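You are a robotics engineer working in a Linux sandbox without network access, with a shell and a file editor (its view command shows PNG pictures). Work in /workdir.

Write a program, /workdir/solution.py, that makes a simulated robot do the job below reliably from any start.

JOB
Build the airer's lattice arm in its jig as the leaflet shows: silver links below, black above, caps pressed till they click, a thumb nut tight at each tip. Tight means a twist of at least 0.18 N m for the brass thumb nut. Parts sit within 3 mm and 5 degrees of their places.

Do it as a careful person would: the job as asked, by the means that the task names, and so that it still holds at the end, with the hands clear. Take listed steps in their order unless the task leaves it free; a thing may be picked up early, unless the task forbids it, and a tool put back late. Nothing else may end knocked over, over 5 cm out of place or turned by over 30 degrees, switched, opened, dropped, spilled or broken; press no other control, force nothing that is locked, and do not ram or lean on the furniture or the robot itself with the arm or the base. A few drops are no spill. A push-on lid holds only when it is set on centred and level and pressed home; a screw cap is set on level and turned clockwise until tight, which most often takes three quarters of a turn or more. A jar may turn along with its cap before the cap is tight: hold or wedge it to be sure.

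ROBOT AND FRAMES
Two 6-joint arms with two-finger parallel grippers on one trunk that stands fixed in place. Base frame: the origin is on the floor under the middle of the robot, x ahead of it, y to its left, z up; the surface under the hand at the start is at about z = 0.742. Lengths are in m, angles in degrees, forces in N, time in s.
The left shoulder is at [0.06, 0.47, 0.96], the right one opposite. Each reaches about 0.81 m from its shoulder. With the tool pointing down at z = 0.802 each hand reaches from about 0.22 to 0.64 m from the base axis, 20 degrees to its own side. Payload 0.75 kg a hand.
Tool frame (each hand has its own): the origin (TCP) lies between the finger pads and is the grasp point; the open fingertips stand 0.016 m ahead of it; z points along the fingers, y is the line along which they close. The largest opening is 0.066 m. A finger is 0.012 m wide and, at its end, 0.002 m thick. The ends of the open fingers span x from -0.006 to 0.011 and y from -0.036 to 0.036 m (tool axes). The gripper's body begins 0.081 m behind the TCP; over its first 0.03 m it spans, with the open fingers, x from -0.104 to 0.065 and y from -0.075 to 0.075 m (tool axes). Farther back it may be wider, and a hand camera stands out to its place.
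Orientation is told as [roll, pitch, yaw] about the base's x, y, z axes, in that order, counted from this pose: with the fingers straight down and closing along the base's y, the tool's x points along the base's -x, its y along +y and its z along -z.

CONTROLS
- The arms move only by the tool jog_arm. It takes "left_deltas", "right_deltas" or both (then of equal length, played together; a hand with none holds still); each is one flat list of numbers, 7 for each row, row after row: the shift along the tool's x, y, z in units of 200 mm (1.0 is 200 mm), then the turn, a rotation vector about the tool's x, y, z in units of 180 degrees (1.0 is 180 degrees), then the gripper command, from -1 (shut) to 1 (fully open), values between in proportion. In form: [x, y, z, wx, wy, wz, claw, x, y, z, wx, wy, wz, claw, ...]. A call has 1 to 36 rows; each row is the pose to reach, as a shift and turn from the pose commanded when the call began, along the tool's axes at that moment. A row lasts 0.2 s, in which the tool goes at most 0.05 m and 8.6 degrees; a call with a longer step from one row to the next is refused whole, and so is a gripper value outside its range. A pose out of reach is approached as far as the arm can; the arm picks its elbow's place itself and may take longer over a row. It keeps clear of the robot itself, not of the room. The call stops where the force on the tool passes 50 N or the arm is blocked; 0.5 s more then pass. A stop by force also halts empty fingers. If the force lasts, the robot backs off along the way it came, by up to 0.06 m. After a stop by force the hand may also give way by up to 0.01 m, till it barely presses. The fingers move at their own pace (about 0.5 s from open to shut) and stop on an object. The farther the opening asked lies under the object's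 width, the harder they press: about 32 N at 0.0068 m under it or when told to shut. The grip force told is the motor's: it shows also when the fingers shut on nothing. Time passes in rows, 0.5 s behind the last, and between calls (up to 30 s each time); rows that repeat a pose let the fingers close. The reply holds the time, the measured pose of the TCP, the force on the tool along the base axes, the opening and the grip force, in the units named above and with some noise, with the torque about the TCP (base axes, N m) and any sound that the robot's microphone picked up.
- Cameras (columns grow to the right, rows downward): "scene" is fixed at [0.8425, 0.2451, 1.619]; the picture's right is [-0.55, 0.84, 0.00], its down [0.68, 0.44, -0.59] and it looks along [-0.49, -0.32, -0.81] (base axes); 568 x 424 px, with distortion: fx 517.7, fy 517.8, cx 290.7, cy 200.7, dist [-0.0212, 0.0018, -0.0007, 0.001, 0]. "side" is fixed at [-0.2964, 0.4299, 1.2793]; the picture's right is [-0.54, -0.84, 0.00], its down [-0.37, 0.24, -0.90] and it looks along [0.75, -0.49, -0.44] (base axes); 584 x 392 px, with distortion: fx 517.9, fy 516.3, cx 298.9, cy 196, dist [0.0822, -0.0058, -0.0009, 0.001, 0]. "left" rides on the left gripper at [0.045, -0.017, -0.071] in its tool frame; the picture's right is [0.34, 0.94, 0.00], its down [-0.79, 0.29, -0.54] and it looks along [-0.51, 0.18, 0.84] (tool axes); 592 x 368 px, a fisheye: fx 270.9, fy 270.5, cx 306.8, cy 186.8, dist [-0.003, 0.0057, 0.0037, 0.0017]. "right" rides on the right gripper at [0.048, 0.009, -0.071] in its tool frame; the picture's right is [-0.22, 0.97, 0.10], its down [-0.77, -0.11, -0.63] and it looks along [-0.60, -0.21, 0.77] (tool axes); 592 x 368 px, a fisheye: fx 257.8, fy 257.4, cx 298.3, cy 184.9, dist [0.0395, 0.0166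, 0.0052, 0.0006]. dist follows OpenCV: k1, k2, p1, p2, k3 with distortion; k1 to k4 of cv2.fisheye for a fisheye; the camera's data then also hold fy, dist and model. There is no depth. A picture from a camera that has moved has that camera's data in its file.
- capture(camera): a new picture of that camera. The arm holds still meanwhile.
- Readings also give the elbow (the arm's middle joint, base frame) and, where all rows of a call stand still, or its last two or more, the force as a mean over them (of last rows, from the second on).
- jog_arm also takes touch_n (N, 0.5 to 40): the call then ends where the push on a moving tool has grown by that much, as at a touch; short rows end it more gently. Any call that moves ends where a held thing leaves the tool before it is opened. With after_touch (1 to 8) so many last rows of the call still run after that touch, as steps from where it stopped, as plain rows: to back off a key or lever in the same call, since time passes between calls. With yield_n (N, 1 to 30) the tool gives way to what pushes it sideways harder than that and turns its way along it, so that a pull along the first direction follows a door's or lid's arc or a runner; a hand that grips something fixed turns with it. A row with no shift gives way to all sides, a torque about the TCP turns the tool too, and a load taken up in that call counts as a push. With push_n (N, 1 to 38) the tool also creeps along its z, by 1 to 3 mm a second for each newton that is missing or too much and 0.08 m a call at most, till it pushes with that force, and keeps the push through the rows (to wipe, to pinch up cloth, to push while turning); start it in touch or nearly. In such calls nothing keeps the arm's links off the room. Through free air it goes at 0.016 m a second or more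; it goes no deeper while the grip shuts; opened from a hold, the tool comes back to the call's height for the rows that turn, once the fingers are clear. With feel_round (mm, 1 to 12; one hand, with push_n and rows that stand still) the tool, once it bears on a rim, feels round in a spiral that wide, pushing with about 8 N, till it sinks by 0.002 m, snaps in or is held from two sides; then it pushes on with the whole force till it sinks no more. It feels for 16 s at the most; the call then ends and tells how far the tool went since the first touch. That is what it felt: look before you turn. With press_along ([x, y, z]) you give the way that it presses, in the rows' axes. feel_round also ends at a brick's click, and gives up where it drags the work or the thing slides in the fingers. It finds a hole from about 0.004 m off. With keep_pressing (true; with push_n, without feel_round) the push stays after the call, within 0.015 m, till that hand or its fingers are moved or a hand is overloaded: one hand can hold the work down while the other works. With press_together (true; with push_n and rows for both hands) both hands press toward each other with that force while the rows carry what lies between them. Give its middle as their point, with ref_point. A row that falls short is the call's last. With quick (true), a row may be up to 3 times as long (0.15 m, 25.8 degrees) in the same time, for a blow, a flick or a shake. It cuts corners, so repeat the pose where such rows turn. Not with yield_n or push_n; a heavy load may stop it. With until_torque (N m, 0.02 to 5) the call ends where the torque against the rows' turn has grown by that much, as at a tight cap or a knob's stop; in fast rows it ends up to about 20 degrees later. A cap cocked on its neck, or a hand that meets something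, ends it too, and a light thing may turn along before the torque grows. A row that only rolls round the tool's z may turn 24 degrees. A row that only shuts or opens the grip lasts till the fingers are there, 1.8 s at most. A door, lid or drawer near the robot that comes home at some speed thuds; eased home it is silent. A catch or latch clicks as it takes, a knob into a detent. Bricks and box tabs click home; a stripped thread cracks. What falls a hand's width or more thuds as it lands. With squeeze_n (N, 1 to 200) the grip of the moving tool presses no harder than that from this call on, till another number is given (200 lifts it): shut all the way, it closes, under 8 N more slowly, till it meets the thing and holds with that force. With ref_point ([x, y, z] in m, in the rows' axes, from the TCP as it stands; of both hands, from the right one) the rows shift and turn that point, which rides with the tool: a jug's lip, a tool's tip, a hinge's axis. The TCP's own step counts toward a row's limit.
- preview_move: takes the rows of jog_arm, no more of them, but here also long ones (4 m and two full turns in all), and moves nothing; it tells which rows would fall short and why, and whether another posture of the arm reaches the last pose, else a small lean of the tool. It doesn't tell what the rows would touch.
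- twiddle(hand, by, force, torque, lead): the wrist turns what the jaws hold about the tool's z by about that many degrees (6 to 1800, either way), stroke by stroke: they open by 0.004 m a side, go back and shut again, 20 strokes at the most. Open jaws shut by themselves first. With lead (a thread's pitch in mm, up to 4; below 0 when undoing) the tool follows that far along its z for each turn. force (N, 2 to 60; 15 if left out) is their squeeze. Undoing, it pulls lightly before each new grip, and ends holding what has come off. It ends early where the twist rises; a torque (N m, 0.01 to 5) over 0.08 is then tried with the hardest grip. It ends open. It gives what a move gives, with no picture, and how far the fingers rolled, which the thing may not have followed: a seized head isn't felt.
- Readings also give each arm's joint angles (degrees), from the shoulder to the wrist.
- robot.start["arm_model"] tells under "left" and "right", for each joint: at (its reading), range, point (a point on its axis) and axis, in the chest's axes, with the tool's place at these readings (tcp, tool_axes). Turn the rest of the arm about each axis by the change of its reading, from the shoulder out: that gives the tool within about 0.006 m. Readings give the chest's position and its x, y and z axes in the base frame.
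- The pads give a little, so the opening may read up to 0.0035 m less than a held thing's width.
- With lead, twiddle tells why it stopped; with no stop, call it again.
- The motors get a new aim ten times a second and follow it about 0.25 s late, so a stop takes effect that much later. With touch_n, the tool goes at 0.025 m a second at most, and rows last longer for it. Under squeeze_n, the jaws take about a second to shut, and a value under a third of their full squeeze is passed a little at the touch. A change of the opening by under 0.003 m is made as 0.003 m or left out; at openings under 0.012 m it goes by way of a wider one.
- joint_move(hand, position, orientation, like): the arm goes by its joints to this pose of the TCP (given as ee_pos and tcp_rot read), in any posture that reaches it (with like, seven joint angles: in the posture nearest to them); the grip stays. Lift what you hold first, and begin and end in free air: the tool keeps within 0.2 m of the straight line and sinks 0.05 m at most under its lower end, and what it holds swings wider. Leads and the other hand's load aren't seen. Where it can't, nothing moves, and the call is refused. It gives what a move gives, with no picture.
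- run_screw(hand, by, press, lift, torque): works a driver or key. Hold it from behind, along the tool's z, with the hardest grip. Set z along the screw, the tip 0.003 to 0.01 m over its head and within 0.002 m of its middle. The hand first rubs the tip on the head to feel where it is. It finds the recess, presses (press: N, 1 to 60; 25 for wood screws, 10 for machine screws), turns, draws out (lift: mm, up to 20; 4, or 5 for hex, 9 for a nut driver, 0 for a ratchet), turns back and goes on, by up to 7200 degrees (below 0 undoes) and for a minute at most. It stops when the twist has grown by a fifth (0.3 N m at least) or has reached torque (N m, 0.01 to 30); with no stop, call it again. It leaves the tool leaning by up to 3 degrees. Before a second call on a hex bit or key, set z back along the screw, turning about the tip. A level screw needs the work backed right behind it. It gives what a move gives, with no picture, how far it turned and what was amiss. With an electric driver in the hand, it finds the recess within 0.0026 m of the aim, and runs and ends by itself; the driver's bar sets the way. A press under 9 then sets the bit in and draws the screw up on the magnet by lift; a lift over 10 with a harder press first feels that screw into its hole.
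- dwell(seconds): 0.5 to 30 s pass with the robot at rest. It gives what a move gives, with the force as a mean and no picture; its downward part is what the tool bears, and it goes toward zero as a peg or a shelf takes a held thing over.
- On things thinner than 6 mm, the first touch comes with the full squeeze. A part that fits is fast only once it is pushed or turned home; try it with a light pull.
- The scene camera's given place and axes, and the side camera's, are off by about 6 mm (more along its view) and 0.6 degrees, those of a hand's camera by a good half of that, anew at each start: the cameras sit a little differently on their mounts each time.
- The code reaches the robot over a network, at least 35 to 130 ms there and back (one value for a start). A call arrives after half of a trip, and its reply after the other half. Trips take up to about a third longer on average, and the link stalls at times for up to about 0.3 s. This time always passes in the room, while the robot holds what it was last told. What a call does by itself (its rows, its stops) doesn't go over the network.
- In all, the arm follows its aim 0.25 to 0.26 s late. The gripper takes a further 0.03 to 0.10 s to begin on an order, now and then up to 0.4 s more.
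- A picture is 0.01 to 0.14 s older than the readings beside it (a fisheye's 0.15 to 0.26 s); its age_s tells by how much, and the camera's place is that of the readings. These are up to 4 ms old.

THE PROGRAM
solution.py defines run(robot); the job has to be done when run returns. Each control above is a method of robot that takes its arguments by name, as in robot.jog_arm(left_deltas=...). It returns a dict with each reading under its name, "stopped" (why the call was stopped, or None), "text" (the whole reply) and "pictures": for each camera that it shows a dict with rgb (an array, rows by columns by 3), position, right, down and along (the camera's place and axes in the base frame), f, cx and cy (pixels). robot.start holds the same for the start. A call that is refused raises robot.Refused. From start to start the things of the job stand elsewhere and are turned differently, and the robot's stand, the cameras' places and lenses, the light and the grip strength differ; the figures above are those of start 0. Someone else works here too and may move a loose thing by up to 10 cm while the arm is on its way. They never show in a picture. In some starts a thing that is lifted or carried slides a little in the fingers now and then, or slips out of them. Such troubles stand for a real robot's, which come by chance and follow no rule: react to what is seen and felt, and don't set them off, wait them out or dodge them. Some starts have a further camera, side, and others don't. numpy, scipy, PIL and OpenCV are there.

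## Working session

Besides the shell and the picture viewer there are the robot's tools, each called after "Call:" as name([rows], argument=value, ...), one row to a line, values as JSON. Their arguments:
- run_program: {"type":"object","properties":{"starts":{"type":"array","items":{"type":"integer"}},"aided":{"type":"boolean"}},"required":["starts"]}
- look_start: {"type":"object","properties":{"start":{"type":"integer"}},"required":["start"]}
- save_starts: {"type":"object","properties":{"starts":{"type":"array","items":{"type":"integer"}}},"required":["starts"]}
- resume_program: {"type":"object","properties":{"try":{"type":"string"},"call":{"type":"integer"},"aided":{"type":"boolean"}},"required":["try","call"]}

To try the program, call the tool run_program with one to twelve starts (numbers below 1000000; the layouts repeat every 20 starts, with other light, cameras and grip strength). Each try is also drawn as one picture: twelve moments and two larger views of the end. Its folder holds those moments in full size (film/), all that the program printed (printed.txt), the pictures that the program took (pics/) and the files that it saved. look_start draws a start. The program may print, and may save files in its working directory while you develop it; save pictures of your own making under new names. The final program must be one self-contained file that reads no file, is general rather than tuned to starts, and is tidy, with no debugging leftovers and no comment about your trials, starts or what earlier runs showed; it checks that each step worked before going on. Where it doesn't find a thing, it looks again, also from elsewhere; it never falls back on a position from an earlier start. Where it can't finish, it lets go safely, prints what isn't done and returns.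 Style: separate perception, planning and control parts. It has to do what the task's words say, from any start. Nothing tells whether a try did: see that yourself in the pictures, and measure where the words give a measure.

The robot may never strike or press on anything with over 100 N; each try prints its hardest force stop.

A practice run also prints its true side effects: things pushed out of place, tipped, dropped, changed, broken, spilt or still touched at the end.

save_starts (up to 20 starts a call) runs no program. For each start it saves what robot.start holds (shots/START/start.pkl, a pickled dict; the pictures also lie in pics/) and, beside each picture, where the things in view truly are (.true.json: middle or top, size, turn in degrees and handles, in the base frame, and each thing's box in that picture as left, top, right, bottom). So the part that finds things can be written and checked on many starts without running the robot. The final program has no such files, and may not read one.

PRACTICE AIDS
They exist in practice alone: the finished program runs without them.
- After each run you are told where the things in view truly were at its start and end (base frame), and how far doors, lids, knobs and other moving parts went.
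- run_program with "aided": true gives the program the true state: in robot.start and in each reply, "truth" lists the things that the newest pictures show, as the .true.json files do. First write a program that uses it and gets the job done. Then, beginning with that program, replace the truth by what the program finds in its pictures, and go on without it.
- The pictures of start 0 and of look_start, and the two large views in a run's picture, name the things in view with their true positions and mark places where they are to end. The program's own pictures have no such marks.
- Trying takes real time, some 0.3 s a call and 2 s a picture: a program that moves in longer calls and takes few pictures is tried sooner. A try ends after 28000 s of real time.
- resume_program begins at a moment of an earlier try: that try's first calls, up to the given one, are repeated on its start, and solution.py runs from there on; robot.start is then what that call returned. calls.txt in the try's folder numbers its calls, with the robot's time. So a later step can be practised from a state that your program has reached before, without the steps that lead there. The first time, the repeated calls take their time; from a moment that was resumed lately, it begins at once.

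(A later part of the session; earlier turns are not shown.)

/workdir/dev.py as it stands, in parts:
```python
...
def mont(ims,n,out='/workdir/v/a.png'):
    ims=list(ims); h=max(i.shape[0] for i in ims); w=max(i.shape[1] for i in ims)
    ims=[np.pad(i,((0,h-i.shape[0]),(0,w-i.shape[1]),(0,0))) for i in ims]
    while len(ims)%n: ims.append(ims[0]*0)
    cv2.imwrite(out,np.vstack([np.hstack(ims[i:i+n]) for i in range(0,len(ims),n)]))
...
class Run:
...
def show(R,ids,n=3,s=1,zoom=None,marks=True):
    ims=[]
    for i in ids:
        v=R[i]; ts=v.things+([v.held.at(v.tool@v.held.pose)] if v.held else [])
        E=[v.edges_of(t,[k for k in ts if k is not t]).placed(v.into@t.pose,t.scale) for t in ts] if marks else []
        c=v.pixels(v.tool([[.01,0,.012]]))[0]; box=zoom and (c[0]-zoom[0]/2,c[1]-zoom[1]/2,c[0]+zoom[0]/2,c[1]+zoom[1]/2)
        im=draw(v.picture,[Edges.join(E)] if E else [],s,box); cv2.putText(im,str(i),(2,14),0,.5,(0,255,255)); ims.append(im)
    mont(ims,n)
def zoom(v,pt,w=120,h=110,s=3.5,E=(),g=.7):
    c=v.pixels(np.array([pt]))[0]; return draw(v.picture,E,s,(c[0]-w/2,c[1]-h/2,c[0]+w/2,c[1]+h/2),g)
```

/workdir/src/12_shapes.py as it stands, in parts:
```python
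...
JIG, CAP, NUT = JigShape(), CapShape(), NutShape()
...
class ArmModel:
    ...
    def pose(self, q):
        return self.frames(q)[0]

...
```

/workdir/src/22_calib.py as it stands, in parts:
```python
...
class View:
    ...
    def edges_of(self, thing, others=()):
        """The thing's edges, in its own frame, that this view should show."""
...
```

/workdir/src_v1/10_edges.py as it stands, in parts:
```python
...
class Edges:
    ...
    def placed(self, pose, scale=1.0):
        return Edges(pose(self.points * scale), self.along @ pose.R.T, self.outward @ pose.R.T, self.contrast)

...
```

Call:
run_program(starts=[0,11,12,15])

```text
start 0: the program ran to its end; ended at 2227 s after 1469 calls; force stops 0; side effects: none; picture: runs/018_start0/film.png
truly, at the start (base frame, m): long silver link middle [0.459, 0.272, 0.773], turned 99.0 degrees; long silver link middle [0.427, 0.278, 0.773], turned 100.0 degrees; short silver link middle [0.371, 0.268, 0.775], turned 57.0 degrees; short silver link middle [0.318, 0.274, 0.775], turned -93.0 degrees; long black link middle [0.49, -0.329, 0.769], turned 99.0 degrees; long black link middle [0.441, -0.324, 0.769], turned 92.0 degrees; short black link middle [0.396, -0.327, 0.769], turned -69.0 degrees; short black link middle [0.346, -0.329, 0.769], turned -104.0 degrees; red pivot cap middle [0.305, 0.079, 0.759], turned -165.0 degrees; red pivot cap middle [0.272, -0.043, 0.748], turned 62.0 degrees; red pivot cap middle [0.309, -0.052, 0.759], turned -50.0 degrees; red pivot cap middle [0.323, -0.123, 0.759], turned -29.0 degrees; red pivot cap middle [0.342, 0.038, 0.759], turned 68.0 degrees; red pivot cap middle [0.366, 0.012, 0.759], turned 56.0 degrees; brass thumb nut middle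 [0.29, 0.167, 0.759], turned 177.0 degrees; red pivot cap middle [0.344, -0.064, 0.759], turned -175.0 degrees
truly, at the end (base frame, m): long silver link middle [0.461, -0.085, 0.78], turned 132.0 degrees; long silver link middle [0.458, 0.029, 0.78], turned 132.0 degrees; short silver link middle [0.478, 0.116, 0.781], turned -49.0 degrees; short silver link middle [0.44, -0.17, 0.781], turned 131.0 degrees; long black link middle [0.461, -0.084, 0.78], turned 52.0 degrees; long black link middle [0.458, 0.029, 0.78], turned 52.0 degrees; short black link middle [0.431, 0.114, 0.78], turned -128.0 degrees; short black link middle [0.487, -0.169, 0.78], turned -129.0 degrees; red pivot cap middle [0.503, 0.088, 0.789], turned 178.0 degrees; red pivot cap middle [0.507, -0.026, 0.789], turned -53.0 degrees; red pivot cap middle [0.412, -0.029, 0.789], turned -65.0 degrees; red pivot cap middle [0.416, -0.142, 0.789], turned -43.0 degrees; red pivot cap middle [0.408, 0.085, 0.789], turned 5.0 degrees; red pivot cap middle [0.458, 0.029, 0.789], turned 91.0 degrees; brass thumb nut middle [0.454, 0.144, 0.788], turned 18.0 degrees; red pivot cap middle [0.461, -0.085, 0.789], turned 171.0 degrees
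145 the short silver link is not where it was seen
686 the cap did not go down in its place
788 the cap is not where it was seen
805 the right hand was stopped: out of reach
815 the right hand was stopped: out of reach
827 the right hand was stopped: out of reach
1046 the cap is not where it was seen
The lattice arm is built: 8 links seated, 8 caps clicked, 2 thumb nuts tight.

start 11: the program ran to its end; ended at 1727 s after 1022 calls; force stops 0; side effects: none; picture: runs/018_start11/film.png
truly, at the start (base frame, m): long silver link middle [0.452, 0.222, 0.777], turned 87.0 degrees; long silver link middle [0.405, 0.217, 0.777], turned 89.0 degrees; short silver link middle [0.373, 0.227, 0.778], turned 88.0 degrees; short silver link middle [0.34, 0.223, 0.778], turned 84.0 degrees; long black link middle [0.448, -0.387, 0.772], turned 75.0 degrees; long black link middle [0.408, -0.383, 0.772], turned -108.0 degrees; short black link middle [0.361, -0.382, 0.772], turned -88.0 degrees; short black link middle [0.308, -0.378, 0.772], turned 98.0 degrees; red pivot cap middle [0.279, -0.009, 0.763], turned 169.0 degrees; red pivot cap middle [0.301, -0.024, 0.763], turned -132.0 degrees; red pivot cap middle [0.266, -0.108, 0.751], turned -1.0 degrees; red pivot cap middle [0.259, -0.143, 0.751], turned 83.0 degrees; red pivot cap middle [0.337, -0.001, 0.763], turned 67.0 degrees; red pivot cap middle [0.342, -0.034, 0.763], turned 8.0 degrees; brass thumb nut middle [0.271, 0.128, 0.756], turned 148.0 degrees; red pivot cap middle [0.345, -0.078, 0.763], turned 65.0 degrees
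truly, at the end (base frame, m): long silver link middle [0.434, -0.133, 0.782], turned 129.0 degrees; long silver link middle [0.436, -0.025, 0.782], turned 128.0 degrees; short silver link middle [0.409, -0.214, 0.783], turned 129.0 degrees; short silver link middle [0.461, 0.056, 0.783], turned -52.0 degrees; long black link middle [0.436, -0.025, 0.782], turned 49.0 degrees; long black link middle [0.433, -0.133, 0.782], turned -132.0 degrees; short black link middle [0.416, 0.057, 0.782], turned -131.0 degrees; short black link middle [0.454, -0.215, 0.782], turned 48.0 degrees; red pivot cap middle [0.392, 0.03, 0.79], turned 107.0 degrees; red pivot cap middle [0.436, -0.025, 0.79], turned -148.0 degrees; red pivot cap middle [0.266, -0.108, 0.751], turned -1.0 degrees; red pivot cap middle [0.478, -0.189, 0.79], turned 95.0 degrees; red pivot cap middle [0.483, 0.028, 0.79], turned 34.0 degrees; red pivot cap middle [0.48, -0.081, 0.79], turned -10.0 degrees; brass thumb nut middle [0.271, 0.127, 0.755], turned 143.0 degrees; red pivot cap middle [0.39, -0.078, 0.79], turned 55.0 degrees
252 the long black link is not where it was seen
719 the cap is not where it was seen
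733 the cap is not where it was seen
801 the cap is not where it was seen
853 the cap is not where it was seen
868 the cap is not where it was seen
883 the cap is not where it was seen
898 the cap is not where it was seen
913 the cap is not where it was seen
928 the cap is not where it was seen
943 the cap is not where it was seen
958 the cap is not where it was seen
973 the cap is not where it was seen
988 the cap is not where it was seen
1003 the cap is not where it was seen
1018 the cap is not where it was seen
Stopped: the cap is not where it was seen.
Not done: the cap on (-1, -2).
Not done: the thumb nut on (0, 3).
Not done: the thumb nut on (0, -3).

start 12: the program ran to its end; ended at 93 s after 37 calls; force stops 0; side effects: none; picture: runs/018_start12/film.png
truly, at the start (base frame, m): long silver link middle [0.444, 0.328, 0.775], turned 83.0 degrees; long silver link middle [0.41, 0.336, 0.775], turned -93.0 degrees; short silver link middle [0.344, 0.331, 0.776], turned -65.0 degrees; short silver link middle [0.301, 0.323, 0.776], turned -87.0 degrees; long black link middle [0.506, -0.296, 0.77], turned -93.0 degrees; long black link middle [0.462, -0.296, 0.77], turned 80.0 degrees; short black link middle [0.413, -0.305, 0.77], turned 84.0 degrees; short black link middle [0.363, -0.308, 0.77], turned -81.0 degrees; red pivot cap middle [0.266, 0.067, 0.749], turned 94.0 degrees; red pivot cap middle [0.298, 0.019, 0.76], turned 106.0 degrees; red pivot cap middle [0.274, -0.055, 0.748], turned 74.0 degrees; red pivot cap middle [0.348, -0.114, 0.76], turned 135.0 degrees; red pivot cap middle [0.331, 0.121, 0.76], turned -163.0 degrees; red pivot cap middle [0.325, 0.046, 0.76], turned 28.0 degrees; brass thumb nut middle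 [0.323, 0.18, 0.76], turned -173.0 degrees; red pivot cap middle [0.337, -0.002, 0.76], turned 118.0 degrees
truly, at the end (base frame, m): long silver link middle [0.444, 0.328, 0.775], turned 83.0 degrees; long silver link middle [0.41, 0.336, 0.775], turned -93.0 degrees; short silver link middle [0.344, 0.331, 0.776], turned -65.0 degrees; short silver link middle [0.301, 0.323, 0.776], turned -87.0 degrees; long black link middle [0.506, -0.296, 0.77], turned -93.0 degrees; long black link middle [0.462, -0.296, 0.77], turned 80.0 degrees; short black link middle [0.413, -0.305, 0.77], turned 84.0 degrees; short black link middle [0.363, -0.308, 0.77], turned -81.0 degrees; red pivot cap middle [0.266, 0.067, 0.749], turned 94.0 degrees; red pivot cap middle [0.298, 0.019, 0.76], turned 106.0 degrees; red pivot cap middle [0.274, -0.055, 0.748], turned 74.0 degrees; red pivot cap middle [0.348, -0.114, 0.76], turned 135.0 degrees; red pivot cap middle [0.331, 0.121, 0.76], turned -163.0 degrees; red pivot cap middle [0.325, 0.046, 0.76], turned 28.0 degrees; brass thumb nut middle [0.323, 0.18, 0.76], turned -173.0 degrees; red pivot cap middle [0.337, -0.002, 0.76], turned 118.0 degrees
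Stopped: the left hand was stopped: out of reach.
Not done: the long silver link on (-1, 0), (0, -1), (1, -2).
Not done: the long silver link on (-1, 2), (0, 1), (1, 0).
Not done: the short silver link on (-1, -2), (0, -3).
Not done: the short silver link on (1, 2), (0, 3).
Not done: the long black link on (-1, 0), (0, 1), (1, 2).
Not done: the long black link on (-1, -2), (0, -1), (1, 0).
Not done: the short black link on (-1, 2), (0, 3).
Not done: the short black link on (1, -2), (0, -3).
Not done: the cap on (1, 2).
Not done: the cap on (-1, 2).
Not done: the cap on (0, 1).
Not done: the cap on (1, 0).
Not done: the cap on (-1, 0).
Not done: the cap on (0, -1).
Not done: the cap on (1, -2).
Not done: the cap on (-1, -2).
Not done: the thumb nut on (0, 3).
Not done: the thumb nut on (0, -3).

start 15: the program ran to its end; ended at 1109 s after 580 calls; force stops 0; side effects: none; picture: runs/018_start15/film.png
truly, at the start (base frame, m): long silver link middle [0.49, 0.295, 0.764], turned 83.0 degrees; long silver link middle [0.451, 0.284, 0.764], turned 82.0 degrees; short silver link middle [0.4, 0.296, 0.765], turned 77.0 degrees; short silver link middle [0.334, 0.3, 0.765], turned 72.0 degrees; long black link middle [0.484, -0.307, 0.758], turned -81.0 degrees; long black link middle [0.438, -0.308, 0.758], turned 92.0 degrees; short black link middle [0.39, -0.313, 0.758], turned -75.0 degrees; short black link middle [0.343, -0.313, 0.758], turned -59.0 degrees; red pivot cap middle [0.287, 0.126, 0.738], turned -127.0 degrees; red pivot cap middle [0.292, 0.011, 0.738], turned 139.0 degrees; red pivot cap middle [0.323, -0.062, 0.75], turned 117.0 degrees; red pivot cap middle [0.27, -0.166, 0.738], turned -69.0 degrees; red pivot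 cap middle [0.341, 0.101, 0.75], turned -136.0 degrees; red pivot cap middle [0.358, -0.001, 0.75], turned -61.0 degrees; brass thumb nut middle [0.333, 0.214, 0.749], turned 70.0 degrees; red pivot cap middle [0.359, -0.06, 0.75], turned 84.0 degrees
truly, at the end (base frame, m): long silver link middle [0.461, -0.074, 0.772], turned 129.0 degrees; long silver link middle [0.463, 0.051, 0.772], turned 129.0 degrees; short silver link middle [0.49, 0.144, 0.773], turned -51.0 degrees; short silver link middle [0.434, -0.167, 0.773], turned 130.0 degrees; long black link middle [0.463, 0.051, 0.772], turned -131.0 degrees; long black link middle [0.461, -0.074, 0.772], turned 49.0 degrees; short black link middle [0.326, 0.02, 0.745], turned 89.0 degrees; short black link middle [0.343, -0.313, 0.758], turned -59.0 degrees; red pivot cap middle [0.287, 0.126, 0.738], turned -127.0 degrees; red pivot cap middle [0.292, 0.011, 0.738], turned 139.0 degrees; red pivot cap middle [0.323, -0.062, 0.75], turned 117.0 degrees; red pivot cap middle [0.27, -0.166, 0.738], turned -69.0 degrees; red pivot cap middle [0.341, 0.101, 0.75], turned -136.0 degrees; red pivot cap middle [0.358, -0.001, 0.75], turned -61.0 degrees; brass thumb nut middle [0.333, 0.214, 0.749], turned 70.0 degrees; red pivot cap middle [0.359, -0.06, 0.75], turned 84.0 degrees
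123 the short silver link is not where it was seen
140 the short silver link is not where it was seen
235 the short silver link is not where it was seen
252 the short silver link is not where it was seen
388 the short black link is not where it was seen
438 the short black link is not where it was seen
453 the short black link is not where it was seen
468 the short black link is not where it was seen
485 the short black link is not where it was seen
500 the short black link is not where it was seen
515 the short black link is not where it was seen
530 the short black link is not where it was seen
546 the short black link is not where it was seen
561 the short black link is not where it was seen
576 the short black link is not where it was seen
Stopped: the short black link is not where it was seen.
Not done: the short black link on (-1, 2), (0, 3).
Not done: the short black link on (1, -2), (0, -3).
Not done: the cap on (1, 2).
Not done: the cap on (-1, 2).
Not done: the cap on (0, 1).
Not done: the cap on (1, 0).
Not done: the cap on (-1, 0).
Not done: the cap on (0, -1).
Not done: the cap on (1, -2).
Not done: the cap on (-1, -2).
Not done: the thumb nut on (0, 3).
Not done: the thumb nut on (0, -3).
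```

```bash
cd /workdir; tail -8 runs/018_start12/dev.txt | cut -c1-400; echo; grep -v -e settle -e sink -e wind runs/018_start15/dev.txt | awk -F'[][]' '$2>=108 && $2<=160' | cut -c1-260; echo; grep -v -e settle -e sink -e wind runs/018_start15/dev.txt | tail -12 | cut -c1-260; echo;  grep -v -e settle -e sink -e wind runs/018_start11/dev.txt | tail -12 | cut -c1-260
```

```text
[31] lead short black link (138.0 -74.0 6.9 y0.0 t0.0) 0.26 [(8, 0.14, 2, '(137.9 -70.8 6.5 y2.8 t0.0)')]
[31] lead short black link (-122.0 -318.0 6.9 y93.0 t0.0) 0.47 [(159, 0.9, 2, '(-121.7 -317.8 7.0 y93.4 t0.0)')]
[31] lead short black link (-210.0 -480.0 6.9 y90.0 t0.0) 0.46 [(25, 0.42, 1, '(-207.9 -479.5 6.8 y89.9 t0.0)')]
[31] follow short black link (-260.0 252.0 6.9 y90.0 t0.0) 0.49
[34] look left True 110 0.81 [ 0.05  0.12 -0.06] [0.03 0.03 0.03]
[35] TEXT jog_arm ["left hand out of reach, approached as far as the arm can: row 1 (row 1: the arm would meet the robot's body; short by 0.004 m and 0.0 degrees)"] None
[35] REFUSED joint_move it found no way there; nothing moved
[36] cpu 11.84226288

[111] left 1.4 entry 4.8
[112] look left True 154 1.0 [ 0.    0.08 -0.15] [ 0.01 -0.   -0.  ]
[112] track 95 0.83 [-0.01  0.03  0.01] | slid 103 0.9 [0.01 0.27 1.02] [-0.    0.13 -0.14] 
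[117] look left True 157 1.0 [ 0.03  0.   -0.04] [ 0.03 -0.02  0.  ]
[120] look right True 154 1.0 [-0.14  0.11 -0.07] [ 0.   -0.01  0.03]
[120] SEATED (342, 0.93, 0.95, array([ 0.34,  0.02, -0.1 ]), array([ 0.02, -0.03,  0.23])) (342, 0.94, 0.95, array([ 0.32,  0.01, -0.06]), array([-0.  , -0.  ,  0.23]))
[120] SNAP 2
[120] === PLAN short silver link left 6.4 lean 0 [ 0.78  0.   12.6 ] False (-131.0 309.1 7.0 y72.4 t0.0) (-136.3 28.0 -2.0 y-90.0 t0.0)
[123] look left False 157 1.0 [ 0.  0. -0.] [-0.  0.  0.]
[123] confirm short silver link 252 0.95 0.97 [-0.13  0.07 -0.08] [-0.03  0.07 -0.08]
[123] !!! TROUBLE the short silver link is not where it was seen
[128] look left True 120 0.97 [-0.02  0.11 -0.19] [0.05 0.05 0.01]
[128] follow short silver link (-132.0 310.0 6.4 y72.0 t0.0) 0.49
[130] look left True 118 0.96 [ 0.08 -0.13 -0.16] [0.01 0.05 0.02]
[133] look left True 55 0.96 [-0.06 -0.18  0.15] [-0.04  0.01 -0.01]
[133] identify short silver link [(188, 0.85, '(-131.2 309.5 8.1 y72.4 t0.7)'), (188, 0.85, '(-131.2 309.5 8.1 y72.4 t0.7)'), (188, 0.84, '(-131.2 309.4 8.1 y72.3 t0.0)')]
[133]   colour 0.8 (-131.2 309.4 8.1 y-107.7 t0.0)
[133] === PLAN short silver link left 6.4 lean 0 [-0.78  0.   12.6 ] False (-131.2 309.4 8.1 y-107.7 t0.0) (-136.3 28.0 -2.0 y90.0 t0.0)
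[136] look left False 55 0.96 [0. 0. 0.] [-0. -0. -0.]
[136] confirm short silver link 290 0.86 0.93 [ 0.1  -0.17 -0.02] [-0.05  0.03  0.23]
[140] look left False 55 0.96 [-0.  0. -0.] [ 0.  0. -0.]
[140] confirm short silver link 305 0.67 0.09 [ 0.05  0.04 -0.05] [-0.01 -0.    0.01]
[140] !!! TROUBLE the short silver link is not where it was seen
[145] look left True 107 0.95 [-0.03  0.08 -0.15] [0.04 0.04 0.01]
[145] follow short silver link (-130.0 312.0 6.4 y72.0 t0.0) 0.48
[147] look left True 116 0.95 [-0.01 -0.01 -0.2 ] [0.04 0.05 0.  ]
[150] look left True 57 0.98 [-0.11 -0.05  0.09] [-0.02  0.01 -0.02]
[150] identify short silver link [(193, 0.87, '(-131.2 309.5 7.9 y72.4 t0.5)'), (194, 0.87, '(-131.2 309.5 7.9 y72.4 t0.5)'), (197, 0.89, '(-131.2 309.5 7.9 y72.3 t0.0)')]
[150]   colour 0.78 (-131.2 309.5 7.9 y-107.7 t0.0)
[150] === PLAN short silver link left 6.4 lean 0 [-0.78  0.   12.6 ] False (-131.2 309.5 7.9 y-107.7 t0.0) (-136.3 28.0 -2.0 y90.0 t0.0)
[153] look left False 57 0.98 [-0.  0.  0.] [ 0.  0. -0.]
[153] confirm short silver link 302 0.9 0.93 [ 0.12 -0.09 -0.02] [-0.07  0.03  0.2 ]
[157] look left False 57 0.98 [0. 0. 0.] [ 0. -0.  0.]
[157] confirm short silver link 348 0.76 0.42 [ 0.18  0.11 -0.49] [-0.06  0.03 -0.09]
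[160] shut 15.9 17.4 [-0.06 -0.26  0.82]

[566] follow short black link (-136.0 32.0 6.4 y90.0 t0.0) 0.43
[568] look left True 138 0.97 [ 0.03  0.08 -0.14] [0.02 0.05 0.02]
[571] look left True 49 1.0 [-0.01 -0.04  0.01] [-0.    0.    0.02]
[571] identify short black link [(89, 0.39, '(-139.8 26.9 5.9 y89.6 t18.7)'), (220, 0.98, '(-135.9 30.4 -6.5 y89.8 t0.4)'), (222, 0.98, '(-135.9 30.3 -6.6 y89.8 t0.0)')]
[571]   colour 1.0 (-135.9 30.3 -6.6 y89.8 t0.0)
[571] === PLAN short black link left 0.5 lean 0 [ 0.78  0.   12.6 ] True (-135.9 30.3 -6.6 y-90.2 t0.0) (-25.9 156.0 19.2 y49.7 t0.0)
[573] look left True 140 1.0 [0.1  0.05 0.01] [-0.    0.01  0.02]
[573] confirm short black link 313 0.92 0.8 [ 0.06 -0.03  0.11] [ 0.05 -0.   -0.05]
[576] look left True 87 0.95 [ 0.54 -0.04 -0.05] [ 0.02 -0.    0.04]
[576] confirm short black link 343 0.75 0.25 [ 0.04 -0.08  0.07] [ 0.05 -0.01  0.03]
[576] !!! TROUBLE the short black link is not where it was seen
[580] cpu 68.028875603

[1008] look right True 258 0.98 [-0.21  0.11  0.06] [0.02 0.03 0.04]
[1008] follow cap (-168.0 -36.0 -6.6 y0.0 t0.0) 0.6
[1010] look right True 217 0.99 [ 0.11  0.15 -0.04] [ 0.06 -0.    0.  ]
[1012] look right True 61 1.0 [ 0.15  0.02 -0.  ] [-0.01 -0.03 -0.01]
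[1015] look left True 105 0.97 [ 0.27 -0.14 -0.03] [ 0.03 -0.01 -0.02]
[1015] identify cap [(68, 0.61, '(-168.3 -35.1 -16.1 y-0.1 t2.3)'), (68, 0.61, '(-168.3 -35.1 -16.1 y-0.1 t2.3)'), (65, 0.58, '(-167.9 -34.7 -18.1 y-0.1 t0.0)')]
[1015]   colour 0.88 (-167.9 -34.7 -18.1 y-0.1 t0.0)
[1015] === PLAN cap right 1.6 lean 15 [-0.12  0.   19.73] True (-167.9 -34.7 -18.1 y-0.1 t0.0) (-45.2 -108.0 20.5 y45.0 t0.0)
[1018] look right True 104 0.95 [ 0.04 -0.2   0.12] [-0.04 -0.   -0.01]
[1018] confirm cap 83 0.56 0.47 [ 0.41 -0.19  0.02] [-0.    0.01 -0.  ]
[1018] !!! TROUBLE the cap is not where it was seen
[1022] cpu 62.689262168
```

```bash
cd /workdir && for s in 0 11 12 15; do ls -l --time-style=full-iso runs/018_start$s | awk '{print $7,$9}' | sort | sed -n '2p;$p'; done; for r in 011_start0 011_start1 011_start4; do ls -l --time-style=full-iso runs/$r | awk '{print $7,$9}' | sort | sed -n '2p;$p'; tail -1 runs/$r/calls.txt | cut -c1-100; done; ls -ld --time-style=full-iso runs/0{09,10,11,12,13}*; head -20 runs/018_start0/calls.txt | cut -c1-120; ls runs/018_start0/pics | wc -l; grep -c . runs/018_start0/calls.txt; grep -c capture runs/018_start0/calls.txt
```

```text
00:00:00.000000000 calls.txt
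18:14:06.890178579 film
00:00:00.000000000 calls.txt
17:33:59.594077043 film
00:00:00.000000000 calls.txt
17:02:37.705997668 film
00:00:00.000000000 calls.txt
17:15:55.922031336 film
00:00:00.000000000 calls.txt
14:54:08.077672489 film
364 490.1 s capture
00:00:00.000000000 calls.txt
14:56:45.541679131 film
441 585.6 s capture
00:00:00.000000000 calls.txt
14:53:33.385671026 film
394 503.7 s capture
drwxr-xr-x 4 agent agent 4096 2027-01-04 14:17:07.613578834 +0000 runs/009_start1
drwxr-xr-x 4 agent agent 4096 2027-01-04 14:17:19.125579319 +0000 runs/009_start11
drwxr-xr-x 4 agent agent 4096 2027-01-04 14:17:06.657578793 +0000 runs/009_start12
drwxr-xr-x 4 agent agent 4096 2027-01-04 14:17:09.125578897 +0000 runs/009_start13
drwxr-xr-x 4 agent agent 4096 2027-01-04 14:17:00.285578525 +0000 runs/009_start15
drwxr-xr-x 4 agent agent 4096 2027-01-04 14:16:56.065578347 +0000 runs/009_start2
drwxr-xr-x 4 agent agent 4096 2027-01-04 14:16:55.729578332 +0000 runs/009_start3
drwxr-xr-x 4 agent agent 4096 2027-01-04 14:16:51.165578140 +0000 runs/009_start35
drwxr-xr-x 4 agent agent 4096 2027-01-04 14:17:14.749579135 +0000 runs/009_start4
drwxr-xr-x 4 agent agent 4096 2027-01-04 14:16:52.585578200 +0000 runs/009_start5
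drwxr-xr-x 4 agent agent 4096 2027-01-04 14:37:01.809629203 +0000 runs/010_start0
drwxr-xr-x 4 agent agent 4096 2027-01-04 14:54:08.113672491 +0000 runs/011_start0
drwxr-xr-x 4 agent agent 4096 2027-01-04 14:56:45.573679132 +0000 runs/011_start1
drwxr-xr-x 4 agent agent 4096 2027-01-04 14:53:33.425671028 +0000 runs/011_start4
drwxr-xr-x 4 agent agent 4096 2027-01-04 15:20:46.453739906 +0000 runs/012_start0
drwxr-xr-x 4 agent agent 4096 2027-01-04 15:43:21.201797047 +0000 runs/013_start0
1 0.8 s joint_move
2 4.5 s jog_arm
3 5.3 s joint_move
4 8.5 s jog_arm
5 8.6 s capture
6 8.7 s capture
7 14.3 s jog_arm
8 14.4 s capture
9 19.1 s jog_arm
10 19.2 s capture
11 26.6 s jog_arm
12 26.8 s capture
13 30.5 s jog_arm
14 30.6 s capture
15 34.4 s jog_arm
16 34.5 s capture
17 39.9 s jog_arm
18 40.0 s capture
19 44.2 s jog_arm
20 48.2 s jog_arm
398
1469
195
```

```bash
cd /workdir && cat > t23.py <<'E'
from dev import *
R=Run('018_start15'); show(R,[123,136,140,157,573,576],3,2,(280,220)); a=cv2.imread('v/a.png')
R=Run('018_start11'); ims=[]
for i in (1010,1012,1015,1018):
    v=R[i]; t=[t for t in R[1018].things if t.shape is CAP and t.pose.p[0]<-.1][0]
    ims.append(zoom(v,t.middle,70,60,6,[v.edges_of(t).placed(v.into@t.pose,t.scale)]))
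mont([a,np.hstack(ims)],1); b=cv2.imread('v/a.png'); cv2.imwrite('v/a.png',b[:880+360])
E
python t23.py
```

```text
(no output)
```

View /workdir/v/a.png

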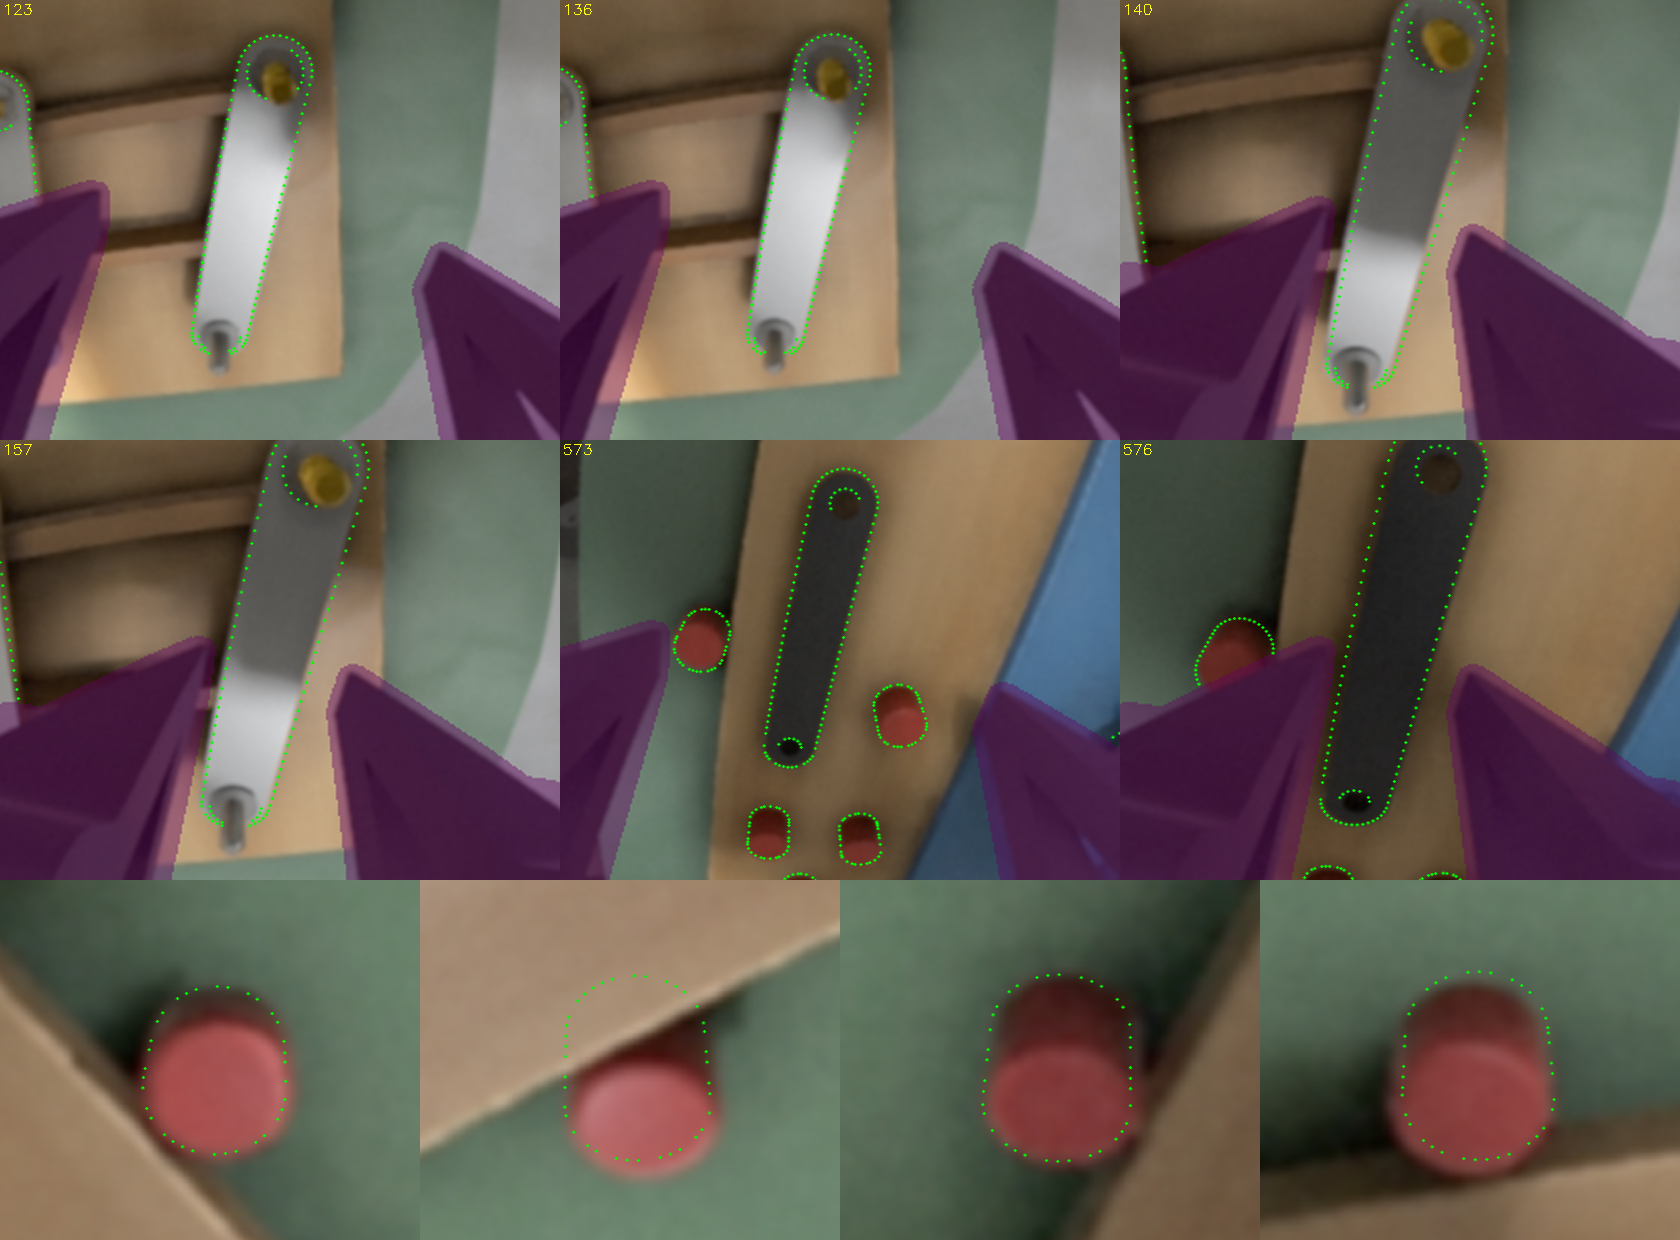

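```bash
cd /workdir
grep -v -e settle -e wind -e look -e 'lead' -e sink -e press runs/018_start0/dev.txt | awk -F'[][]' '$2>=540 && $2<=870' | cut -c1-200 | sed 's/array//g;s/  */ /g'
```

```text
[542] left 10.6 entry 10.5
[544] track 17 1.0 [ 0.04 -0.09 -0. ] | slid 18 1.0 [-0.21 -0.02 0.47] [-0. 0.38 0. ] 
[568] left 10.6 entry 10.5
[570] track 17 1.0 [ 0.05 -0.04 -0. ] | slid 18 1.0 [-0.16 0.02 0.39] [-0. -0.08 0. ] 
[607] left 10.4 entry 10.5
[609] track 17 1.0 [ 0.01 -0.04 -0. ] | slid 18 1.0 [-0.09 -0.01 0.17] [-0. 0.37 0. ] 
[644] left 10.8 entry 10.5
[646] track 18 1.0 [-0.02 -0.04 0. ] | slid 18 1.0 [-0.14 0.01 0.22] [-0. 0.27 0. ] 
[674] left 10.7 entry 10.5
[676] track 18 1.0 [ 0.01 0.04 -0. ] | slid 18 1.0 [-0.03 0.01 0.02] [-0. 0.97 0. ] 
[686] left 10.7 entry 10.5
[686] !!! TROUBLE the cap did not go down in its place
[703] follow cap (-88.0 42.0 -6.9 y0.0 t0.0) 0.6
[711] identify cap [(92, 0.78, '(-88.7 39.9 -5.6 y1.2 t0.1)'), (93, 0.79, '(-88.3 37.3 -4.5 y119.5 t20.7)'), (83, 0.7, '(-88.7 40.0 -6.3 y119.5 t0.0)')]
[711] colour 1.0 (-88.3 37.3 -4.5 y119.5 t20.7)
[711] === PLAN cap left 0.2 lean 11 [-5.22 1.87 16.6 ] False (-88.3 37.3 -4.5 y119.5 t20.7) (-129.7 63.9 -6.9 y119.7 t0.7)
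[714] confirm cap 119 0.77 0.66 [ 0. 0.23 -0.14] [ 0.01 -0.02 0.15]
[717] confirm cap 136 0.68 0.46 [ 0.07 0.18 -0.18] [-0.01 -0.02 0.15]
[723] shut 13.8 14.1 [ 0.29 -0.06 -0.42]
[725] track 0 0.0 [ 0.15 0.08 -0.02] | slid 21 0.91 [ 2.41 -0.12 -0.83] [ 0. 10.64 0. ] SLID
[729] track 20 0.87 [-0.03 -0.02 -0. ] | slid 22 1.0 [-0.43 -0.04 0.51] [-0. 4.18 0. ] 
[734] left 3.6 entry 4.0
[735] track 19 0.83 [ 0.06 -0.09 -0. ] | slid 22 1.0 [-0.47 -0.07 0.74] [-0. 4.92 0. ] SLID
[746] identify cap [(75, 0.63, '(-128.9 62.1 -6.4 y-0.6 t12.6)'), (75, 0.63, '(-128.9 62.1 -6.4 y-0.6 t12.6)'), (80, 0.7, '(-129.7 64.3 -6.2 y-0.5 t0.0)')]
[746] colour 1.0 (-129.7 64.3 -6.2 y-0.5 t0.0)
[746] === PLAN cap left 2.0 lean 10 [ 1.22 0. 19.31] True (-129.7 64.3 -6.2 y-60.5 t0.0) (1.0 57.0 21.5 y-45.0 t0.0)
[749] confirm cap 124 0.77 0.95 [0.19 0.22 0.34] [-0. 0.03 -0. ]
[752] confirm cap 175 0.82 1.0 [ 0.03 -0.01 0.14] [-0.02 0.03 0. ]
[758] shut 13.8 14.1 [-0.43 0.38 0.14]
[760] track 22 1.0 [-0.43 -0.11 0.07] | slid 22 1.0 [-0.57 -0.06 0.29] [ 0. -0.86 -0. ] 
[764] track 22 1.0 [-0.03 0.06 0. ] | slid 22 1.0 [ 0.16 -0.03 -0.38] [ 0. 0.92 -0. ] 
[776] left 2.3 entry 10.5
[777] track 21 0.95 [ 0.03 0.01 -0.01] | slid 21 1.0 [ 0.29 -0.07 -0.56] [ 0. 0.34 -0. ] 
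[781] TEXT jog_arm ['heard: snap'] None
[785] SNAP 11
[785] === PLAN cap right 2.8 lean 20 [-1.36 0. 20.02] True (-184.0 -10.1 -18.3 y24.7 t0.0) (48.8 0.0 21.5 y45.0 t0.0)
[788] confirm cap 115 0.75 0.2 [ 0.01 -0.04 0.07] [-0.01 -0.02 -0. ]
[788] !!! TROUBLE the cap is not where it was seen
[793] follow cap (-186.0 -12.0 -6.9 y0.0 t0.0) 0.6
[800] identify cap [(88, 0.79, '(-183.6 -10.7 -17.0 y2.3 t7.2)'), (89, 0.8, '(-183.3 -10.7 -16.9 y-155.7 t9.2)'), (86, 0.76, '(-184.7 -11.1 -17.7 y-155.7 t0.0)')]
[800] colour 1.0 (-184.7 -11.1 -17.7 y-155.7 t0.0)
[800] === PLAN cap right 2.8 lean 20 [-1.36 0. 20.02] True (-184.7 -11.1 -17.7 y24.3 t0.0) (48.8 0.0 21.5 y45.0 t0.0)
[803] confirm cap 119 0.76 0.8 [ 0.44 -0.43 0.31] [ 0. 0.01 -0. ]
[805] TEXT jog_arm ["right hand out of reach, approached as far as the arm can: row 7 (row 7: the arm would meet the robot's body; short by 0.005 m and 0.0 degrees)"] None
[805] !!! TROUBLE the right hand was stopped: out of reach
[811] === PLAN cap right 2.8 lean 20 [-1.36 0. 20.02] True (-184.2 -11.5 -17.4 y24.3 t0.0) (48.8 0.0 21.5 y45.0 t0.0)
[813] confirm cap 149 0.76 0.88 [ 0.11 -0.25 0.09] [-0.03 0.01 -0. ]
[815] TEXT jog_arm ["right hand out of reach, approached as far as the arm can: row 7 (row 7: the arm would meet the robot's body; short by 0.004 m and 0.0 degrees)"] None
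[815] !!! TROUBLE the right hand was stopped: out of reach
[821] === PLAN cap right 2.8 lean 20 [-1.36 0. 20.02] True (-184.1 -11.8 -17.3 y24.3 t0.0) (48.8 0.0 21.5 y45.0 t0.0)
[823] confirm cap 194 0.82 0.98 [-0.02 0.01 0.13] [-0.01 0.02 -0. ]
[826] confirm cap 238 0.82 0.96 [-0.06 -0.14 0.29] [ 0.01 0.01 -0. ]
[827] TEXT jog_arm ["right hand out of reach, approached as far as the arm can: row 4 (row 4: the arm would meet the robot's body; short by 0.005 m and 0.0 degrees)"] None
[827] !!! TROUBLE the right hand was stopped: out of reach
[833] follow cap (-186.0 -12.0 -6.9 y0.0 t0.0) 0.6
[840] identify cap [(83, 0.72, '(-183.8 -10.9 -16.8 y-2.4 t7.6)'), (94, 0.85, '(-183.8 -11.3 -16.9 y-160.5 t7.0)'), (82, 0.72, '(-184.9 -11.3 -17.5 y-160.5 t0.0)')]
[840] colour 1.0 (-183.8 -11.3 -16.9 y-160.5 t7.0)
[840] === PLAN cap right 3.0 lean 20 [-1.36 0. 20.02] True (-183.8 -11.3 -16.9 y154.2 t7.0) (48.8 0.0 21.5 y45.0 t0.0)
[843] confirm cap 117 0.77 0.92 [ 0. 0.07 -0.05] [0.01 0.02 0.04]
[846] confirm cap 165 0.8 0.85 [-0.01 -0.12 -0.14] [-0.02 0.02 -0.07]
[851] shut 13.8 14.1 [0.29 0.29 0.29]
[853] track 22 0.92 [ 0.09 0.08 -0.02] | slid 23 0.96 [-0.43 0.02 1.24] [-0. -2.79 0. ] 
[857] track 24 0.96 [ 0.03 0.14 -0.01] | slid 26 1.0 [-0.48 0.04 1.24] [-0. -3.18 0. ] 
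```

```bash
cd /workdir && grep -e 'PLAN cap' -e '] left' -e shut -e confirm\ cap -e track runs/018_start0/dev.txt | awk -F'[][]' '$2>=420 && $2<=545' | cut -c1-200 | sed 's/array//g;s/  */ /g'; awk -F'[][]' '$2>=545 && $2<=568' runs/018_start0/dev.txt | cut -c1-120| sed 's/array//g;s/  */ /g'; cat > t23.py <<'E'
from dev import *
R=Run('018_start0'); K=[k for k in sorted(R.K) if 495<k<780]; print(K); show(R,K[:6]+K[-4:-1]+K[-1:],5,2.5,(150,150))
E
python t23.py
```

```text
[421] === PLAN cap left 1.3 lean 10 [ 1.22 0. 19.31] True (-147.0 110.3 -7.0 y-60.0 t0.0) (48.8 113.9 21.5 y-75.0 t0.0)
[424] confirm cap 78 0.86 0.92 [ 0.31 0.59 -0.17] [0.01 0.01 0. ]
[427] confirm cap 120 0.85 0.9 [ 0.11 -0.05 0.11] [ 0.02 0. -0. ]
[430] shut 13.3 14.1 [-0.28 -0.52 0.46]
[432] track 19 1.0 [-0.41 0.13 0.06] | slid 19 1.0 [-0.11 0.01 -0.71] [-0. -0.19 0. ] 
[436] track 19 1.0 [-0.11 0.13 0.01] | slid 18 0.9 [ 0.18 -0.04 -0.67] [-0. 1.63 0. ] 
[452] left 1.2 entry 10.7
[453] track 20 1.0 [ 0.08 0.06 -0.02] | slid 19 0.95 [ 0.46 -0.09 -0.85] [ 0. 0.89 -0. ] 
[461] === PLAN cap left 0.5 lean 0 [ 3.5 0. 18.1] True (-111.3 68.9 -7.2 y-60.0 t0.0) (-47.0 114.2 21.5 y-120.0 t0.0)
[463] confirm cap 106 0.96 1.0 [ 0.01 0.18 -0.06] [0.01 0.01 0. ]
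[467] confirm cap 137 0.87 0.82 [ 0.26 0.23 -0.06] [ 0.01 -0. -0. ]
[473] shut 13.5 14.1 [ 0.52 0.01 -0.14]
[475] track 19 1.0 [-1.05 0.1 -0.02] | slid 19 1.0 [-1.07 0.01 -0.29] [-0. 0.94 0. ] 
[479] track 19 1.0 [-0.11 0. -0. ] | slid 20 1.0 [ 0.09 -0.06 -0.6 ] [ 0. 1.91 -0. ] 
[494] left 1.5 entry 10.5
[495] track 19 1.0 [-0.09 0.03 -0.01] | slid 19 1.0 [ 0.18 -0.04 -0.62] [ 0. 1.46 -0. ] 
[503] === PLAN cap left 2.0 lean 10 [ 1.22 0. 19.31] True (-88.6 42.5 -7.2 y-60.0 t0.0) (1.0 57.0 21.5 y-45.0 t0.0)
[505] confirm cap 97 0.95 0.95 [-0.02 0.16 -0.13] [-0. 0.01 0. ]
[509] confirm cap 131 0.85 0.69 [ 0.18 0.18 -0.04] [0.01 0. 0. ]
[518] shut 13.3 14.1 [0.92 0.09 0.29]
[520] track 0 0.0 [-0.17 -0.13 0.03] | slid 17 0.94 [-0.92 -0.05 -2.34] [ 0. -0.78 -0. ] SLID
[524] track 17 1.0 [ 0.07 -0.17 -0.01] | slid 17 1.0 [-0.29 -0.04 0.7 ] [ 0. 0.4 -0. ] 
[542] left 10.6 entry 10.5
[544] track 17 1.0 [ 0.04 -0.09 -0. ] | slid 18 1.0 [-0.21 -0.02 0.47] [-0. 0.38 0. ] 
[545] settle [-0.68 1.38 -0.01] [0.07 0.09 0.23]
[546] settle [-0.38 1.12 -2.88] [-0.38 -0.1 0.72]
[547] settle [-0.63 2.02 -0.95] [-0.34 -0.19 1.19]
[548] settle [-1.95 1.6 -4.89] [-0.67 -0.07 0.85]
[549] settle [-0.47 2.1 -0.74] [-0.87 -0.74 0.49]
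[550] settle [-1.35 2.25 -3. ] [-0.9 -0.58 0.49]
[551] settle [-0.87 1.52 -1.65] [-1.26 -0.84 1.05]
[552] settle [-0.51 1.62 -1.26] [-1.27 -0.9 1.49]
[553] settle [-0.77 0.17 -0.62] [-1.78 -0.94 1.11]
[553] settle [-0.77 0.17 -2.62] [-1.78 -0.94 1.11]
[554] settle [-1.46 1.34 -0.82] [-1.54 -1.22 -1.17]
[555] settle [-1.95 1.86 -3.13] [-1.44 -1.37 -2.51]
[556] settle [-1.17 1.19 0.07] [-0.82 -1.04 -3.35]
[557] settle [-0.53 0.69 -0.19] [-0.89 -1.2 -3.37]
[558] settle [-0.95 1.05 -1.48] [-0.92 -1.11 -3.16]
[559] settle [-0.71 0.65 -1.94] [-1.3 -1.38 -3.18]
[560] settle [-1.27 1.07 -2.09] [-1.35 -1.42 -3.19]
[561] settle [-1.55 1.52 -1.92] [-1.26 -1.49 -4.08]
[562] settle [-0.28 0.07 0.02] [-0.84 -1.18 -4.04]
[563] sink [ 0.76 -0.87 -12.55] [-0.92 -1.33 -4.38] [-6. 7.1 0.3]
[564] sink [ -0.61 0.32 -12.4 ] [-0.68 -0.93 -3.77] [-3. 3.8 1.3]
[565] sink [ -0.29 0.3 -10.59] [-0.7 -1.08 -4.45] [-6.3 7.1 3.4]
[566] sink [ -0.37 0.34 -10.68] [-0.73 -1.02 -4.05] [-2.8 4.1 3.2]
[567] sink [ -1.26 1.49 -10.39] [-0.54 -0.94 -3.97] [-7.2 8.6 3. ]
[568] sink [ -1.9 2.45 -10.55] [-0.6 -0.96 -3.53] [-8.7 9. 3.7]
[568] left 10.6 entry 10.5
[505, 509, 520, 524, 544, 570, 609, 646, 676, 703, 706, 708, 711, 714, 717, 725, 729, 735, 741, 743, 746, 749, 752, 760, 764, 777]
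```

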